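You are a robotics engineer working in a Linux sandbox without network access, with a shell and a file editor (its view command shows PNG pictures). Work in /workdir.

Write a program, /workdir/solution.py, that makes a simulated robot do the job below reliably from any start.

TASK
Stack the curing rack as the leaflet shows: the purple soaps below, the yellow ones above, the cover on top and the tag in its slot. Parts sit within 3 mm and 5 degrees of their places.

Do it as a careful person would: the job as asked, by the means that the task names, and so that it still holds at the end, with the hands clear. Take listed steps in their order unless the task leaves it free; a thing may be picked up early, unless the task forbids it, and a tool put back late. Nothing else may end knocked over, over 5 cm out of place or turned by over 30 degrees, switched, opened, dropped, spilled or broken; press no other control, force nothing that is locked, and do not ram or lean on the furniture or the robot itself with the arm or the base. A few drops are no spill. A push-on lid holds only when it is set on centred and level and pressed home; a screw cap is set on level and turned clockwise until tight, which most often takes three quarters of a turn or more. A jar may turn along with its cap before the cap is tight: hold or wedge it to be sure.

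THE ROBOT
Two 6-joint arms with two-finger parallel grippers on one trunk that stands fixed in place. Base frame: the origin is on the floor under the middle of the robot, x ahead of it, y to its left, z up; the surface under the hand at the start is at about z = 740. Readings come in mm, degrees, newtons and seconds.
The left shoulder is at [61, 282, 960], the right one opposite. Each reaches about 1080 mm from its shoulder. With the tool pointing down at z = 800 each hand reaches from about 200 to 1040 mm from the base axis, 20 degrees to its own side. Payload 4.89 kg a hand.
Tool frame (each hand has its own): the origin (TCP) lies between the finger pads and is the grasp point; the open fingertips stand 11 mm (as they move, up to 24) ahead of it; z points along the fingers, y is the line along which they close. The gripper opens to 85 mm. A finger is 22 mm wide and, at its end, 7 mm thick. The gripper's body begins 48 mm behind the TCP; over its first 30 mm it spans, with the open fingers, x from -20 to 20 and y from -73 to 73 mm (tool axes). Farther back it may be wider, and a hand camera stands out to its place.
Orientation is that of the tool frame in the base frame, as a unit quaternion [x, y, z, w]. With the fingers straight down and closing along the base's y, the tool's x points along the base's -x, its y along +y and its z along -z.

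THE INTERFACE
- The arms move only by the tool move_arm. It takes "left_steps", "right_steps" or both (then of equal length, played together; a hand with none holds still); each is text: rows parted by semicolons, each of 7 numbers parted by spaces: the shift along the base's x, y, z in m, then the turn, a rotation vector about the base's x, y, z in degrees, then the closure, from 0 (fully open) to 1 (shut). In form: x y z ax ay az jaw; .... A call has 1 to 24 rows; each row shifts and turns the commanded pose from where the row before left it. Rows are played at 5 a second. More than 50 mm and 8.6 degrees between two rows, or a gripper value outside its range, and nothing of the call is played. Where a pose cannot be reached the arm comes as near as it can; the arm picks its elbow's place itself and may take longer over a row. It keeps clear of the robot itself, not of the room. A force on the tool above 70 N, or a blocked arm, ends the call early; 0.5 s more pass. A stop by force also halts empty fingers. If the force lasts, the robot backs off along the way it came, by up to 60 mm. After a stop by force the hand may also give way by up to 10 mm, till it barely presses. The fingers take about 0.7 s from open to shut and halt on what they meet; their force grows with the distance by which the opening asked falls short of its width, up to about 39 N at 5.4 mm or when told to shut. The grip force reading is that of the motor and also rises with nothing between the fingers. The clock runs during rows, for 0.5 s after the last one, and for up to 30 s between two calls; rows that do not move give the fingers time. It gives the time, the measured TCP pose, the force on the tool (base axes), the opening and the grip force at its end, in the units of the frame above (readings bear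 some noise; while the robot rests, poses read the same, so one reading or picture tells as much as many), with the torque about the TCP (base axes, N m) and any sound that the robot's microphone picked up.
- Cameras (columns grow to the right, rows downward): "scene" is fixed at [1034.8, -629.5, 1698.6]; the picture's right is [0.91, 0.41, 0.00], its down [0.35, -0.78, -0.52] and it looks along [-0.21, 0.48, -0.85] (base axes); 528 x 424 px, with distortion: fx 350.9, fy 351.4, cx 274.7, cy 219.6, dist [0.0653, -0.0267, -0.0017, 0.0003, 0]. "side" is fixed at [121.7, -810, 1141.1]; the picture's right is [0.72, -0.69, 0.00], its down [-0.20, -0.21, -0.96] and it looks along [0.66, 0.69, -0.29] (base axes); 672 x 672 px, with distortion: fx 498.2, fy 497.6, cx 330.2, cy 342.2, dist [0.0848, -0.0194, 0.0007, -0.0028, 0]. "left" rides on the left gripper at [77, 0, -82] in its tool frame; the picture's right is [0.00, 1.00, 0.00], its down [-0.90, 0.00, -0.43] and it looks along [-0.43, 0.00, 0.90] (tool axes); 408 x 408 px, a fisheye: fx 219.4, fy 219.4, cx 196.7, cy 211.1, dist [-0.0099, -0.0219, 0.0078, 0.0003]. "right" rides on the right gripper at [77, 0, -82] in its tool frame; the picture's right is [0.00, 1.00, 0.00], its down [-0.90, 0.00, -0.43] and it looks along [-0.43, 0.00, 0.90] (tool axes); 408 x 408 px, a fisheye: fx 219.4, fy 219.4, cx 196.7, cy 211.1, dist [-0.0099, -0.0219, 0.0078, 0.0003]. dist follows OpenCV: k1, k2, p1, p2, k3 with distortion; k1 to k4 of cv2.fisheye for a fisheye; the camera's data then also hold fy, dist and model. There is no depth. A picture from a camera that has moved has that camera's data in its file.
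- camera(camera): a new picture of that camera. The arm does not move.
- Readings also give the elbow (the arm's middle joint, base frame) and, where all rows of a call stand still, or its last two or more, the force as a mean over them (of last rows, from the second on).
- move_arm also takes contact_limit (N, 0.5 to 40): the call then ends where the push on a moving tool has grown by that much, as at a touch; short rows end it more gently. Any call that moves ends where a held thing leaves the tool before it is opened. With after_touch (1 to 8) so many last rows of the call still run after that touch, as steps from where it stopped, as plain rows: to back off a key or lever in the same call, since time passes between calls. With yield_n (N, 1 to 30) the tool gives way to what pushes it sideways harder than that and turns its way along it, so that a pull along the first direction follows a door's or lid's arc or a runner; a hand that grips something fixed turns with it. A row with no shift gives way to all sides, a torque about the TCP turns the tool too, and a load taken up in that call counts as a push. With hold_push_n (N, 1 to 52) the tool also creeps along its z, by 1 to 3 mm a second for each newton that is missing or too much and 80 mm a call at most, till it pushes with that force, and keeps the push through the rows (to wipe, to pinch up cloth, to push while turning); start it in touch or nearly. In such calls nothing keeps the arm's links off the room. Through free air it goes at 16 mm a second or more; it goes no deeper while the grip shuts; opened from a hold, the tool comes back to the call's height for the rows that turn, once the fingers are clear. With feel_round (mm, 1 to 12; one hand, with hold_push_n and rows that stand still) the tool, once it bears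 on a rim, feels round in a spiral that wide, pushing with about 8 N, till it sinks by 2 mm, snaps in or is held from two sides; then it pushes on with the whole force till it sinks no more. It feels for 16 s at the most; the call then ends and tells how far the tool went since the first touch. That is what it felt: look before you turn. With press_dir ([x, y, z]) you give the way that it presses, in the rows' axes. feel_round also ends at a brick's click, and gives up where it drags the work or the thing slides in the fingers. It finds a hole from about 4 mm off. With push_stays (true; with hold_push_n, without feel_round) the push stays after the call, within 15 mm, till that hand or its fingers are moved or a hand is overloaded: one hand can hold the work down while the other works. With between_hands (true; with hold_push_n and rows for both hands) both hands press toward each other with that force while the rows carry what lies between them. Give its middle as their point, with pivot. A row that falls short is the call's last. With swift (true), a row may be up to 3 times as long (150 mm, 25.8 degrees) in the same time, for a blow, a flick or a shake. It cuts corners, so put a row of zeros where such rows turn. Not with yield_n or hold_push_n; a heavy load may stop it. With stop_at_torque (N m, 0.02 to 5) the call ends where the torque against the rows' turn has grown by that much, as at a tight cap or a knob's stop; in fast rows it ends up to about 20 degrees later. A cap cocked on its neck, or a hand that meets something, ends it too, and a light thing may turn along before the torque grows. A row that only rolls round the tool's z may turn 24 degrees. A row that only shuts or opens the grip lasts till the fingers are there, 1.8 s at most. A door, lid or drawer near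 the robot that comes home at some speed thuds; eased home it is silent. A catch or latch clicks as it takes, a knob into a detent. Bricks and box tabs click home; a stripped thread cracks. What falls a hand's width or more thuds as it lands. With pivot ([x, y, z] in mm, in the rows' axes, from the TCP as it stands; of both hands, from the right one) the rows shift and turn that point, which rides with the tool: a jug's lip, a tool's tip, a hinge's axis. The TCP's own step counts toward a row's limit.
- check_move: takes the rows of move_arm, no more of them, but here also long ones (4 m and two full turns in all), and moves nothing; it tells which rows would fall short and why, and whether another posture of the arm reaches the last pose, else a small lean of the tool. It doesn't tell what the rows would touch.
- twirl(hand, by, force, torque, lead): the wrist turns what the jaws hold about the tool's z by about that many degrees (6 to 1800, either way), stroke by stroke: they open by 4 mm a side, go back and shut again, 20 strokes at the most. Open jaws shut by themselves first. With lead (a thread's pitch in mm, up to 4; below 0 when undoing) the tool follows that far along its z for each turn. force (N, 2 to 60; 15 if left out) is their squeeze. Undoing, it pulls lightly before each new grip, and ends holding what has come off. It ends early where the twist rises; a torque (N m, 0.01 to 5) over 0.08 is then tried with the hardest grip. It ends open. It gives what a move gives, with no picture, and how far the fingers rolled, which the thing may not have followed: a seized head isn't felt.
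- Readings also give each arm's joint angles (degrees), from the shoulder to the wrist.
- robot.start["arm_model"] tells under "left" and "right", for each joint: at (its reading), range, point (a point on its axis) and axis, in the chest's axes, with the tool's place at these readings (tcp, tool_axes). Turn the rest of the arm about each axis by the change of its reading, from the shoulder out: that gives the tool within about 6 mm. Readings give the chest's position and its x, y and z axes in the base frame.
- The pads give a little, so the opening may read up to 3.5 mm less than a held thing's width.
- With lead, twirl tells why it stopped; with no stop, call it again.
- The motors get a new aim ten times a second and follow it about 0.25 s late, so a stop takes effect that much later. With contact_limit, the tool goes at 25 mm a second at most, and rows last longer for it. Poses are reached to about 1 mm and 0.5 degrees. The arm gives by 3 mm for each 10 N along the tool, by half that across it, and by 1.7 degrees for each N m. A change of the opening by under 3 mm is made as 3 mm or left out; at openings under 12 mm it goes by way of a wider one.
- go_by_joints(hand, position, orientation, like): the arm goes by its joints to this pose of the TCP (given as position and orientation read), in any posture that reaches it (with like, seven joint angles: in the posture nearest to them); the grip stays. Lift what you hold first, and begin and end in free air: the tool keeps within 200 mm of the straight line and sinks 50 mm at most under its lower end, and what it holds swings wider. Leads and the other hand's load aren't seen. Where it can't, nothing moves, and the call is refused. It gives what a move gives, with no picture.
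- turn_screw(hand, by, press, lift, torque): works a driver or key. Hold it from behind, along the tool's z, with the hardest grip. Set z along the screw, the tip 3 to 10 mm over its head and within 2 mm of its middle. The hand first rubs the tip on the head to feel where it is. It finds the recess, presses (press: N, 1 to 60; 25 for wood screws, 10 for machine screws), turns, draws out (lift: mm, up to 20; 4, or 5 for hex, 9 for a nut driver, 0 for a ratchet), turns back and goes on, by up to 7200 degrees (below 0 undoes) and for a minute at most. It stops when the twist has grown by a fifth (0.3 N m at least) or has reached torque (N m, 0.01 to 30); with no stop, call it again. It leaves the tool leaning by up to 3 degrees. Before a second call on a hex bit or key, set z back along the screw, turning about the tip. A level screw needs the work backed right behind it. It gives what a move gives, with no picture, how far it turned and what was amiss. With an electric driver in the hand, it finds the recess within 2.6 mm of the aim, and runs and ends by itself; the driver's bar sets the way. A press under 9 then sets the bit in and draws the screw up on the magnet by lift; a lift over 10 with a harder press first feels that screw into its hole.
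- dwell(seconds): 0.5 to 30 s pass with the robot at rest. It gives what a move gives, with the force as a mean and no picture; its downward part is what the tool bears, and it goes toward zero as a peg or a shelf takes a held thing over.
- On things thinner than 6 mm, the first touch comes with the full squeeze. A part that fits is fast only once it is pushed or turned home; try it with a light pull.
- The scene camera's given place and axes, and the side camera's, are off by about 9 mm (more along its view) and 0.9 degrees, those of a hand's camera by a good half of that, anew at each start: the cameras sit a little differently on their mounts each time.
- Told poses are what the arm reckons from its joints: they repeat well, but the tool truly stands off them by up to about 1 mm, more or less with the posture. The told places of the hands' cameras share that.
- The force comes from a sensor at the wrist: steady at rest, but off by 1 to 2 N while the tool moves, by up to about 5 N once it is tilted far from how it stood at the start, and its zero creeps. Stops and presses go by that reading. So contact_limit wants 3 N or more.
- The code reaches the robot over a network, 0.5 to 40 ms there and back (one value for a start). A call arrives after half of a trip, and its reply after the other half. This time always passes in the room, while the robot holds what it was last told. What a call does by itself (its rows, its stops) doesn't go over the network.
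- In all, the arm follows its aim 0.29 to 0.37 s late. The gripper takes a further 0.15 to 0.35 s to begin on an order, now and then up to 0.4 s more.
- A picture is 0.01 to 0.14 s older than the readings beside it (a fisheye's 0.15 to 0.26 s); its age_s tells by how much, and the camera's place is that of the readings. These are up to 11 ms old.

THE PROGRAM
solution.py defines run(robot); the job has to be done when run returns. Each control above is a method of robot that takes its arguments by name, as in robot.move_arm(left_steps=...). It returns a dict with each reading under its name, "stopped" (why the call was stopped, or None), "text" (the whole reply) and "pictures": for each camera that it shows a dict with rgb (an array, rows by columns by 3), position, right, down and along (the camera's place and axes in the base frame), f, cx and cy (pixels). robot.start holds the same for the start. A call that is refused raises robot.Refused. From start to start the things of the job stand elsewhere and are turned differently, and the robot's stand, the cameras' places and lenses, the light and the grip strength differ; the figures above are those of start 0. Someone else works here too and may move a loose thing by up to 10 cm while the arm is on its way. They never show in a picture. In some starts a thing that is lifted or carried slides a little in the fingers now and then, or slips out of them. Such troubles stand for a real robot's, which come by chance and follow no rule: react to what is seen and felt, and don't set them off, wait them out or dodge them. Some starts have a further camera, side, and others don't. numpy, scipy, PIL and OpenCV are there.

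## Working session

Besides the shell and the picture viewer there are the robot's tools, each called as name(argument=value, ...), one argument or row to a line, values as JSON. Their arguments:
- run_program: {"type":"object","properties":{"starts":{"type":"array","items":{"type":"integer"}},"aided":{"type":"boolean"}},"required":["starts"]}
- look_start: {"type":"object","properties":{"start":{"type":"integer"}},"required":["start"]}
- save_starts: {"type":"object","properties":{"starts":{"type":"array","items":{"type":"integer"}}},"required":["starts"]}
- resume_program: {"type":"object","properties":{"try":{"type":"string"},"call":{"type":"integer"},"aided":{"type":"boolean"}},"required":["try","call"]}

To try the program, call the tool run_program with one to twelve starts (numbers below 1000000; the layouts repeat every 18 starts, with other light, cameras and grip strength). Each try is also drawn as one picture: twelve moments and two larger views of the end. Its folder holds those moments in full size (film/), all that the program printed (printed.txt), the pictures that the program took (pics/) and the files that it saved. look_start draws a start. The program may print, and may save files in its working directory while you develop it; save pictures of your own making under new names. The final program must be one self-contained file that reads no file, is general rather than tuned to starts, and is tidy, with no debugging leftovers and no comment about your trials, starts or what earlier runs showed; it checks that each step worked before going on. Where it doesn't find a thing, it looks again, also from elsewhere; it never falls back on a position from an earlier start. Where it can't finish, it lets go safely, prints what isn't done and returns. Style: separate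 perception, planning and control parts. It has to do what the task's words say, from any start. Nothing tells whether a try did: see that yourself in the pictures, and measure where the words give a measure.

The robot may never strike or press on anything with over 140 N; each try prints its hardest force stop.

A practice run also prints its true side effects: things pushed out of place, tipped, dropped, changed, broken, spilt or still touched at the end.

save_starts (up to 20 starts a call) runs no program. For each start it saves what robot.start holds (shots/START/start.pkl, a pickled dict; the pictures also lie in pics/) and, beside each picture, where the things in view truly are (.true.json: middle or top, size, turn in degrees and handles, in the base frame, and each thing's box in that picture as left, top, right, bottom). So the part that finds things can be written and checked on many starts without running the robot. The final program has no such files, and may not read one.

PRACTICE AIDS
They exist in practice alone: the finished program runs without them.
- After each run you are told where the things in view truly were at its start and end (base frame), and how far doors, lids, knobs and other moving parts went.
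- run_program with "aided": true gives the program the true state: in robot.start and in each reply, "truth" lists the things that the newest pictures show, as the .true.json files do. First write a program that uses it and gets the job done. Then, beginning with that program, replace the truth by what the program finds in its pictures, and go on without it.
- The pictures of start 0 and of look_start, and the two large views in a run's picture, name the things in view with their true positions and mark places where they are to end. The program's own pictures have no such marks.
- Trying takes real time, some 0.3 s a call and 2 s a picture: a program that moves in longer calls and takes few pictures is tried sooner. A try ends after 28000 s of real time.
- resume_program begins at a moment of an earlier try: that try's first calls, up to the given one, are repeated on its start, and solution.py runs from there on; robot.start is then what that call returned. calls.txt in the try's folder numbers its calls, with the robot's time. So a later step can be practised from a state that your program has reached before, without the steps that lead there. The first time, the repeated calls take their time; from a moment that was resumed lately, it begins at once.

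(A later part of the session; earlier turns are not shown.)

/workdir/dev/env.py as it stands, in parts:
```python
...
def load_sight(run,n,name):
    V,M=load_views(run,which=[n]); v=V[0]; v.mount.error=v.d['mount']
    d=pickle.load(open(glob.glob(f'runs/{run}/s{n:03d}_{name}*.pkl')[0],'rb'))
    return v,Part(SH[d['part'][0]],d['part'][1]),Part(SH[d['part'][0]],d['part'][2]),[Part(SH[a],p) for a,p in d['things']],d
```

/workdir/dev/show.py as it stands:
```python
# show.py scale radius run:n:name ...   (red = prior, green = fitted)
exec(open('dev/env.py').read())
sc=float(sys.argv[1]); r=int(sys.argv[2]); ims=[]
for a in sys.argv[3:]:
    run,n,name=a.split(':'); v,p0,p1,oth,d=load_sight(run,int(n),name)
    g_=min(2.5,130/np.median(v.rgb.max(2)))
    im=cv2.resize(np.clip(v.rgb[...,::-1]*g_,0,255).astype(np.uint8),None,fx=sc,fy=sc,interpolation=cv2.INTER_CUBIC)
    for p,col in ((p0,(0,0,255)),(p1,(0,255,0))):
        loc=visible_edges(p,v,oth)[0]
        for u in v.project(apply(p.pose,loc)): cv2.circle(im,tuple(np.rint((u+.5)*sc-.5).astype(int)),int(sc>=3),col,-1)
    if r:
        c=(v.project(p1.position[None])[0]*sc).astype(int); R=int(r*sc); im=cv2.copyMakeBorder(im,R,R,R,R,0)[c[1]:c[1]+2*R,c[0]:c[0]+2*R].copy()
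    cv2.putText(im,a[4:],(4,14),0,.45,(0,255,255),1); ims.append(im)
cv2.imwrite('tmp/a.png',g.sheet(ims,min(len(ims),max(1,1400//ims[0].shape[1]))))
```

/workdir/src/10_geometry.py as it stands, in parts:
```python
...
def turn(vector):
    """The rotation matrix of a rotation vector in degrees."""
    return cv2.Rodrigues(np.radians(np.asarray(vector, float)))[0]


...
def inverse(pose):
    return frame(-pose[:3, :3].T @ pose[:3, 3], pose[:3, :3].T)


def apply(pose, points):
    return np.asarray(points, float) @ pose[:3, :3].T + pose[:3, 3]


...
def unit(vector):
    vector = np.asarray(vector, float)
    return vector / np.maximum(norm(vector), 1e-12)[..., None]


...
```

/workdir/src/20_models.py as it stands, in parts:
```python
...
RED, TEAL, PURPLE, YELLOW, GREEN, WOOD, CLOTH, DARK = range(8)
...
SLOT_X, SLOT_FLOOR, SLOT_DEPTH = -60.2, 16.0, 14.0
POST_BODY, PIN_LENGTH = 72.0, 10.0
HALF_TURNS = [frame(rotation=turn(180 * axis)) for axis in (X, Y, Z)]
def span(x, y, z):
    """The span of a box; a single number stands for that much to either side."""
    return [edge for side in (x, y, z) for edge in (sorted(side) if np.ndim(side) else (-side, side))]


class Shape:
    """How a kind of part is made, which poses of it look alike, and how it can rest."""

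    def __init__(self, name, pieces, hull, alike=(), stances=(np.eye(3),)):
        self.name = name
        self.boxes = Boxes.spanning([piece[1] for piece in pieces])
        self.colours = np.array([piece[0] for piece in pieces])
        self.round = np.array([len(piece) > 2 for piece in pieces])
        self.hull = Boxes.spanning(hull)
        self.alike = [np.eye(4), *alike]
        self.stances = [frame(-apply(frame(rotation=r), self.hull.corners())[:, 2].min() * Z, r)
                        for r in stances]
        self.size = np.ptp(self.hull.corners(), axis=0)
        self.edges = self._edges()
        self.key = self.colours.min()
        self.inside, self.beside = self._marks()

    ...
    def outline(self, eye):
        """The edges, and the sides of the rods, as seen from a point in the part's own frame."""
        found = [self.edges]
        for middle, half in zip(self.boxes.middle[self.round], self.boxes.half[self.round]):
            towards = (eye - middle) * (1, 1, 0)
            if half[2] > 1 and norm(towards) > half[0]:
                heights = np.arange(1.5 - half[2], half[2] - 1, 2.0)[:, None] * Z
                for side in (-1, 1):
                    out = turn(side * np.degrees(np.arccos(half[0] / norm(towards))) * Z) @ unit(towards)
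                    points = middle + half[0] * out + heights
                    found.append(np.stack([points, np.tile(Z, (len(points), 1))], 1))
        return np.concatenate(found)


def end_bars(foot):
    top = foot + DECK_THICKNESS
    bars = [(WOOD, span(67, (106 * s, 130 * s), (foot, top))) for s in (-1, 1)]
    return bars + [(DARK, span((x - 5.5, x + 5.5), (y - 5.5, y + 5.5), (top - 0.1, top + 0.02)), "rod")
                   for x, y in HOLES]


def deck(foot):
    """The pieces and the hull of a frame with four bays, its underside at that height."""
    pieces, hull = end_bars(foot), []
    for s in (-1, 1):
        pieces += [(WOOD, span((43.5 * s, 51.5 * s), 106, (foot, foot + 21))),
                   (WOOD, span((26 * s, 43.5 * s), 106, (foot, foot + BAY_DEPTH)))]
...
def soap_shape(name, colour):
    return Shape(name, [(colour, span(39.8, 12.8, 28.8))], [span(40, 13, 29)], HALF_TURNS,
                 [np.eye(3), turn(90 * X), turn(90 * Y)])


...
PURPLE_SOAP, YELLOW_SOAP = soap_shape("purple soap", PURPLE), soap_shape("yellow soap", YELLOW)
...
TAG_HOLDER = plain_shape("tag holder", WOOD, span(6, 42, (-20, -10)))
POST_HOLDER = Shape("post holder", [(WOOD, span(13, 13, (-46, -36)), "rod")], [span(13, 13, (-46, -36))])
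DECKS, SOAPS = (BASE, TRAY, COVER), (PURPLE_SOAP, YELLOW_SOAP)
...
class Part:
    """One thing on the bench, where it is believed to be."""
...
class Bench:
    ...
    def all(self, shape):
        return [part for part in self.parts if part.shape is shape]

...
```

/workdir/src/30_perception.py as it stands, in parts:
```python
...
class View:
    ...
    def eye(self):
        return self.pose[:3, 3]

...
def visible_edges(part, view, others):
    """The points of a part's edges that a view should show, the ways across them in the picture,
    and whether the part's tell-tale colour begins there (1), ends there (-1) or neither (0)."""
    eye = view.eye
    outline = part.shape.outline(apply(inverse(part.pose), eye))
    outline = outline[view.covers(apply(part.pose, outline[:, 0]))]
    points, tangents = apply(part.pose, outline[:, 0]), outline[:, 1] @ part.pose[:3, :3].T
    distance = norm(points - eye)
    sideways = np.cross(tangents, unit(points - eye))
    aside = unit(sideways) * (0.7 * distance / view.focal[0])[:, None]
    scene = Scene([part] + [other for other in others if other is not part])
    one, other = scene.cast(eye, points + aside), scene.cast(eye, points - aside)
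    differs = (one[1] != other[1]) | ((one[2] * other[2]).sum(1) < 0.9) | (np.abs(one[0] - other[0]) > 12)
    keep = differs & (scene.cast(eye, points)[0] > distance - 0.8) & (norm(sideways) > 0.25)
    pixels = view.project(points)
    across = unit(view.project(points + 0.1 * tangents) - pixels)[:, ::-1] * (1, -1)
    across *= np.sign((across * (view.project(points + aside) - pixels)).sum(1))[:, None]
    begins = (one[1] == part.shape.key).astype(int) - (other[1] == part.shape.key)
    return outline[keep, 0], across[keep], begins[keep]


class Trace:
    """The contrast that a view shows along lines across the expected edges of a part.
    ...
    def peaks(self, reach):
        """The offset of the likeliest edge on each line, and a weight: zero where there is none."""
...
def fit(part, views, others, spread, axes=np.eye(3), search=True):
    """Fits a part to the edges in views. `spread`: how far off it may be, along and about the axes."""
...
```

```bash
cd /workdir && head -n 108 runs/009_start4/printed.txt | cut -c1-110 | sed 's/  */ /g;s/array//g' | awk 'NR>3' | grep -v "base: e" | head -90; python3 dev/show.py 1.7 130 009_start4:86:yellow 009_start4:87:yellow 009_start4:91:yellow 009_start4:92:yellow 009_start11:26:tag 009_start11:27:tag
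```

```text
move tag [625. -15. 769.] tag left 2.0 [-0. -0. -1.] [-0. -0. -1.]
 v24 tag: e0.90 c0.74 n89 [ 0.24 -0.01 0. ] [-0. -0. 0.47]
 v25 tag: e0.93 c0.60 n117 [-0.08 -0.01 0. ] [ 0. 0. -0.01]
 v26 tag: e0.77 c0.84 n77 [-0.12 0.32 0.01] [ 0.01 -0. 0.16]
 v27 tag: e0.87 c0.84 n77 [ 0.11 0.04 -0.06] [-0.04 0.01 -0.01]
 insert [0. 0. 0.] height 0.3 [-0.7 0.4 0.3] [ 0.11 -0.11 0.32]
 v28 tag: e0.88 c0.77 n154 [-0.2 -0.01 0.1 ] [-0.13 0.92 0.17]
 placed 0.2 0.9 [([-0.2, -0. , 0.1]), ([-0.1, 0.9, 0.2])]
move purple soap [718. 224. 778.] purple soap 4 left 26.0 [-0. 0. -1.] [ 0. -0. -1.]
 v29 purple soap: e0.82 c0.88 n109 [-0.85 0.81 -0.04] [-0. -0. -0.14]
 v30 purple soap: e0.79 c0.83 n156 [ 2.66 -0.28 -0.01] [-0.01 0.02 -0.1 ]
 v31 purple soap: e0.89 c0.89 n120 [0.1 0.11 1.37] [0.02 1.61 0.03]
 v32 purple soap: e0.88 c0.91 n121 [ 0.03 -0.05 -0.02] [-0.03 0.12 -0.03]
 insert [0. 0. 0.] height -0.2 [1. 0. 3.9] [-0.16 -0.55 -0.24]
 v33 purple soap: e0.88 c0.90 n149 [ 0.11 -0.37 -0.38] [-0.11 0.25 0.01]
 placed 0.5 0.3 [([ 0.1, -0.4, -0.4]), ([-0.1, 0.2, 0. ])]
move purple soap [718. 285. 778.] purple soap 2 left 26.0 [-0. 0. -1.] [ 0. 0. -1.]
 v34 purple soap: e0.84 c0.90 n109 [-0.72 0.18 -0.05] [-0. -0. 0.01]
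 v35 purple soap: e0.80 c0.86 n152 [ 1.67 0.12 -0.04] [-0.01 0.02 -0.2 ]
 v36 purple soap: e0.72 c0.86 n121 [-0.51 0.1 0.83] [0.01 0.44 0.06]
 v37 purple soap: e0.87 c0.89 n119 [0.05 0.04 1.1 ] [-0. -0.26 0.05]
 insert [0. 0. 0.] height -2.0 [ 0.2 -0.4 0. ] [ 0.39 0.62 -2.02]
 v38 purple soap: e0.89 c0.95 n140 [ 0.11 0.41 -0.22] [-0.18 -0.06 0.19]
 placed 0.5 0.3 [([ 0.1, 0.4, -0.2]), ([-0.2, -0.1, 0.2])]
move purple soap [717. 344. 778.] purple soap 3 left 26.0 [-0. 0. -1.] [ 0. 0. -1.]
 v39 purple soap: e0.75 c0.90 n114 [1.93 0.34 0.01] [ 0. 0.03 -0.06]
 v40 purple soap: e0.84 c0.90 n144 [ 0.1 0.23 -0.04] [-0.01 0.02 -0.17]
 v41 purple soap: e0.87 c0.86 n121 [0.39 0.08 1.08] [0.01 1.47 0.05]
 v42 purple soap: e0.87 c0.93 n122 [ 0.06 -0.06 -0.04] [-0.03 0.19 -0.05]
 insert [0. 0. 0.] height 0.3 [0.1 0. 2.3] [0.35 0.15 0.27]
 v43 purple soap: e0.87 c0.95 n150 [0.46 0.02 0.07] [-0.24 0.44 0.05]
 placed 0.5 0.5 [([0.5, 0. , 0.1]), ([-0.2, 0.4, 0. ])]
move purple soap [593. 353. 761.] None left 80.0 [ 0.06 0.45 -0.89] [-0.45 -0.78 -0.42]
 v44 purple soap: e0.68 c0.95 n190 [ 0.67 1.31 -0.03] [-0.02 -0. -0.5 ]
 v45 purple soap: e0.56 c0.94 n190 [-0.12 0.47 0.09] [-0.03 0.01 -0.42]
 v46 purple soap: e0.63 c0.72 n157 [-0.96 -0. -0.12] [-0.04 1.48 0.06]
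 v47 purple soap: e0.68 c0.76 n157 [0.3 0. 0.02] [-0.03 0.31 0.05]
 insert [0. 0. 0.] height -1.2 [ 0.2 -1.5 -1.9] [ 0.29 0.45 -1.15]
 v48 purple soap: e0.78 c0.83 n184 [ 0.89 1.26 -1.39] [-0.32 0.18 -0.41]
 placed 2.1 0.5 [([ 0.9, 1.3, -1.4]), ([-0.3, 0.2, -0.4])]
move purple soap [724. 194. 778.] purple soap 1 left 26.0 [-0. -0. -1.] [ 0. 0. -1.]
 v49 purple soap: e0.75 c0.95 n109 [ 0.92 1.23 -0.06] [-0. 0. -0.94]
 v50 purple soap: e0.68 c0.94 n151 [ 1.27 -0.31 -0.01] [-0.01 0.01 0.11]
 v51 purple soap: e0.83 c0.90 n123 [0.5 0.09 1.22] [0.06 0.51 0.02]
 v52 purple soap: e0.78 c0.90 n121 [-0.02 -0.06 0.02] [ 0.01 0.5 -0.03]
 insert [0. 0. 0.] height -1.0 [ 1.4 -0.1 2.2] [ 0.24 0.44 -1.01]
 v53 purple soap: e0.79 c0.94 n149 [0.53 0.8 0.38] [-0.34 0.36 0.06]
 placed 1.0 0.5 [([0.5, 0.8, 0.4]), ([-0.3, 0.4, 0.1])]
move post [630. 80. 794.] lower post 3 right 20.0 [ 0.02 0. -1. ] [ 0. 0. -1.]
 v54 post: e0.83 c0.97 n135 [0.55 1.07 0.01] [-0. 0. -0.]
 v55 post: e0.78 c0.98 n137 [0.25 0. 0.01] [0. 0.01 0. ]
 v56 post: e0.68 c0.97 n91 [-0.39 0.01 -0.07] [-0.01 0.29 -0. ]
 v57 post: e0.73 c0.96 n91 [ 0.25 -0.06 0.18] [-0.06 -0.2 0. ]
 insert [0. 0. 0.] height -2.0 [-0.4 0.3 0.4] [ 0.12 0.4 -2. ]
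 v58 post: e0.73 c0.95 n124 [-0.57 0.21 -0.66] [ 0.16 -0.55 0. ]
 placed 0.9 0.6 [([-0.6, 0.2, -0.7]), ([ 0.2, -0.5, 0. ])]
move post [ 631. -165. 795.] lower post 4 left 20.0 [ 0. -0. -1.] [ 0. 0. -1.]
 v59 post: e0.81 c0.98 n134 [-1.87 -0.57 -0.01] [-0.02 -0. -0. ]
 v60 post: e0.73 c0.98 n137 [-0.08 0.1 -0.03] [-0.05 0.01 -0. ]
 v61 post: e0.65 c0.91 n86 [-0.29 -0.07 0.1 ] [ 0.1 -0.72 0. ]
 v62 post: e0.66 c0.89 n86 [-0.23 -0.08 -0.03] [ 0.07 -0.18 0. ]
 insert [0. 0. 0.] height -1.1 [0.2 0.1 2.2] [-0.21 -0.06 -1.07]
 v63 post: e0.84 c0.98 n128 [-0.52 0.29 -0.57] [-0.5 -0.6 -0. ]
 placed 0.8 0.8 [([-0.5, 0.3, -0.6]), ([-0.5, -0.6, -0. ])]
move post [630. 136. 795.] lower post 1 left 20.0 [ 0. 0. -1.] [ 0. -0. -1.]
 v64 post: e0.78 c0.98 n134 [-0.77 -0.82 -0.02] [-0.07 0.02 -0. ]
 v65 post: e0.74 c0.99 n137 [ 0.02 0.18 -0.03] [-0.03 -0.01 0. ]
 v66 post: e0.67 c0.97 n86 [-0.51 -0.08 -0. ] [ 0.08 -0.56 -0. ]
 v67 post: e0.67 c0.94 n87 [ 0.01 -0. -0.09] [ 0.05 -0.1 0. ]
 insert [0. 0. 0.] height -1.0 [-0.6 0.7 2.1] [ 0.28 -0.43 -0.98]
 v68 post: e0.87 c0.98 n125 [-0.57 -0.03 -0.52] [-0.12 -0.43 0. ]
 placed 0.8 0.4 [([-0.6, -0. , -0.5]), ([-0.1, -0.4, 0. ])]
move post [ 630. -110. 795.] lower post 2 right 20.0 [-0. 0. -1.] [ 0. -0. -1.]
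 v69 post: e0.79 c0.97 n135 [ 0.56 0.43 -0. ] [-0.05 -0.02 0. ]
 v70 post: e0.72 c0.98 n137 [-0.3 -0.26 -0.06] [-0.01 -0.03 0. ]
 v71 post: e0.46 c0.97 n91 [-0.36 0.06 0.3 ] [-0.02 -0.5 0. ]
 v71 post: e0.69 c0.97 n91 [-1.62 -0.04 1.92] [ 0.03 -0.39 -0. ]
 v72 post: e0.53 c0.99 n91 [ 0.04 -0.05 0.02] [0.03 0.03 0. ]
 insert [0. 0. 0.] height -2.4 [-0.4 0.8 -0.5] [ 0.09 -0.06 -2.4 ]
 v73 post: e0.65 c0.97 n124 [-0.65 -0.85 -0.75] [-0.14 -0.79 0. ]
 placed 1.3 0.8 [([-0.7, -0.9, -0.7]), ([-0.1, -0.8, 0. ])]
move tray [920. 357. 749.] tray left 25.5 [-0. 0. -1.] [ 0. -0. -1.]
 v74 tray: e0.85 c0.94 n767 [0.56 0.17 0.03] [-0. -0.01 -0.06]
 v75 tray: e0.82 c0.92 n707 [ 0.06 0.01 -0.01] [-0. -0.01 0. ]
 v76 tray: e0.66 c0.83 n564 [-0.16 0.11 -0.02] [ 0. -0.06 0.05]
 v77 tray: e0.68 c0.86 n565 [ 0.1 0.11 -0.12] [0. 0.03 0.03]
```

View /workdir/tmp/a.png

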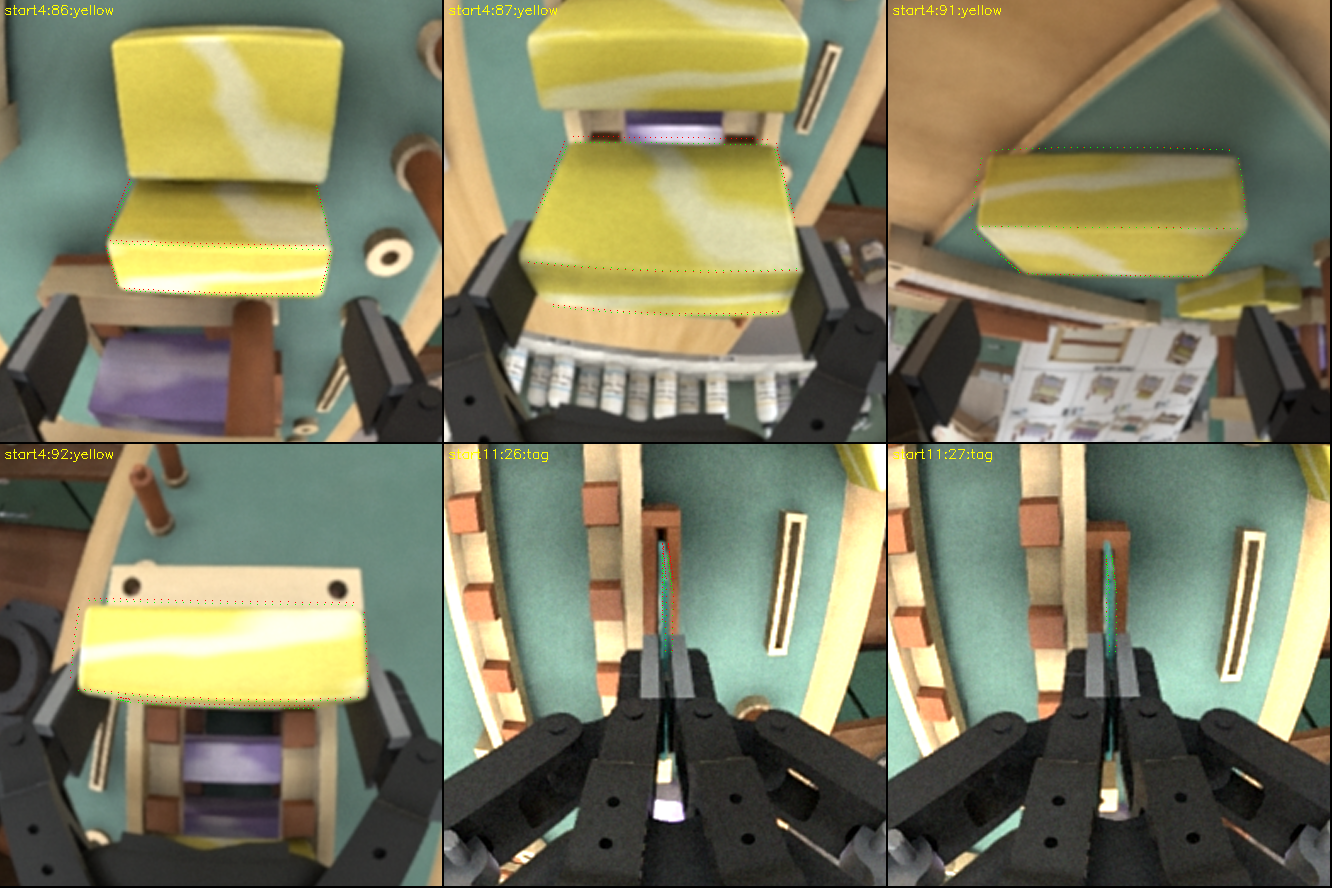

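```bash
cd /workdir && python3 - <<'EOF'
p='src/20_models.py'; s=open(p).read()
s=s.replace("POST_BODY, PIN_LENGTH = 72.0, 10.0","POST_BODY, PIN_LENGTH = 70.0, 11.0")
s=s.replace("stances=(np.eye(3),)):\n        self.name = name\n","stances=(np.eye(3),), rounding=0.0):\n        self.name, self.rounding = name, rounding\n")
s=s.replace('''        return np.concatenate(found)


def end_bars''','''        return np.concatenate(found)

    def rounded(self, outline, eye):
        """Where the points of an outline appear, for a single block whose edges are rounded."""
        points = outline[:, 0]
        if not self.rounding:
            return points
        outward = np.sign(points) * (1 - outline[:, 1])
        facing = outward * (eye - points)
        crease = (facing >= 0).all(1, keepdims=True)
        weights = np.where(crease, 1.0, np.abs(facing).sum(1, keepdims=True) - np.abs(facing))
        return points + self.rounding * (unit(outward * weights) - outward)


def end_bars''')
s=s.replace('''span(39.8, 12.8, 28.8))], [span(40, 13, 29)], HALF_TURNS,
                 [np.eye(3), turn(90 * X), turn(90 * Y)])''','''span(40, 13, 29))], [span(40, 13, 29)], HALF_TURNS,
                 [np.eye(3), turn(90 * X), turn(90 * Y)], rounding=2.5)''')
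s=s.replace('''POST_HOLDER = Shape("post holder", [(WOOD, span(13, 13, (-46, -36)), "rod")], [span(13, 13, (-46, -36))])''','''POST_HOLDER = Shape("post holder", [(WOOD, span(13, 13, (-46, -36)), "rod")], [span(13, 13, (-46, -36))])''')
open(p,'w').write(s)
p='src/30_perception.py'; s=open(p).read()
s=s.replace("    return outline[keep, 0], across[keep], begins[keep]","    return part.shape.rounded(outline[keep], apply(inverse(part.pose), eye)), across[keep], begins[keep]")
open(p,'w').write(s)
EOF
cat > dev/t12.py <<'EOF'
exec(open('dev/env.py').read())
run='009_start4'
def data(name):
    return [load_sight(run,int(f.split('/')[-1][1:4]),name) for f in sorted(glob.glob(f'runs/{run}/s*_{name}.pkl'))]
def score(D,shape):
    out=[]
    for v,p0,p1,oth,d in D:
        p=Part(shape,p1.pose); f=fit(p,[v],oth,(1.5,1.5,1.5,1,1,1),search=False); p.pose=f.pose
        t=Trace(p,v,oth,3); o,w=t.peaks(1.5); out.append((f.share,np.sum(w*np.minimum(np.abs(o),1.5))/w.sum()))
    return np.mean(out,0).round(3)
if sys.argv[1]=='soap':
    D=data('purple')[::2]+data('yellow')
    mk=lambda h,r:(lambda col:Shape('s',[(col,span(*h))],[span(40,13,29)],rounding=r))
    for h,r in [((40,13,29),r) for r in (0,1.5,2,2.5,3,3.5)]+[((39.7,12.7,28.7),2),((40.2,13.2,29.2),3)]:
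        print(h,r,score([d for d in D if d[1].shape is PURPLE_SOAP],mk(h,r)(PURPLE)),score([d for d in D if d[1].shape is YELLOW_SOAP],mk(h,r)(YELLOW)))
else:
    D=data('post')
    for R,end,r,tip in [(10,36,5,45.2),(10,35,5,45.2),(10,34.5,5,45.2),(10,35,5,44.5),(10,35,5,44),(10,35,4.7,44.5),(9.8,35,5,44.5),(9.8,34.7,4.8,44.5),(10.2,35,5,44.5)]:
        sh=Shape('p',[(RED,span(R,R,end),'rod')]+[(RED,span(r,r,(end*s,tip*s)),'rod') for s in(-1,1)],[span(10,10,46)])
        print(R,end,r,tip,score(D,sh))
EOF
python3 dev/t12.py soap > tmp/o1 & python3 dev/t12.py post; wait; cat tmp/o1; python3 dev/show.py 4 42 009_start4:56:post 009_start4:57:post 009_start4:71:post 009_start4:73:post
```

```text
10 36 5 45.2 [0.76 0.4 ]
10 35 5 45.2 [0.7  0.47]
10 34.5 5 45.2 [0.66 0.52]
10 35 5 44.5 [0.76 0.4 ]
10 35 5 44 [0.78 0.38]
10 35 4.7 44.5 [0.75 0.4 ]
9.8 35 5 44.5 [0.76 0.41]
9.8 34.7 4.8 44.5 [0.76 0.43]
10.2 35 5 44.5 [0.72 0.46]
(40, 13, 29) 0 [0.74 0.48] [0.64 0.54]
(40, 13, 29) 1.5 [0.8 0.4] [0.69 0.52]
(40, 13, 29) 2 [0.81 0.39] [0.71 0.52]
(40, 13, 29) 2.5 [0.82 0.39] [0.72 0.52]
(40, 13, 29) 3 [0.81 0.43] [0.68 0.55]
(40, 13, 29) 3.5 [0.78 0.47] [0.66 0.58]
(39.7, 12.7, 28.7) 2 [0.75 0.5 ] [0.66 0.58]
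(40.2, 13.2, 29.2) 3 [0.81 0.4 ] [0.7  0.52]
```

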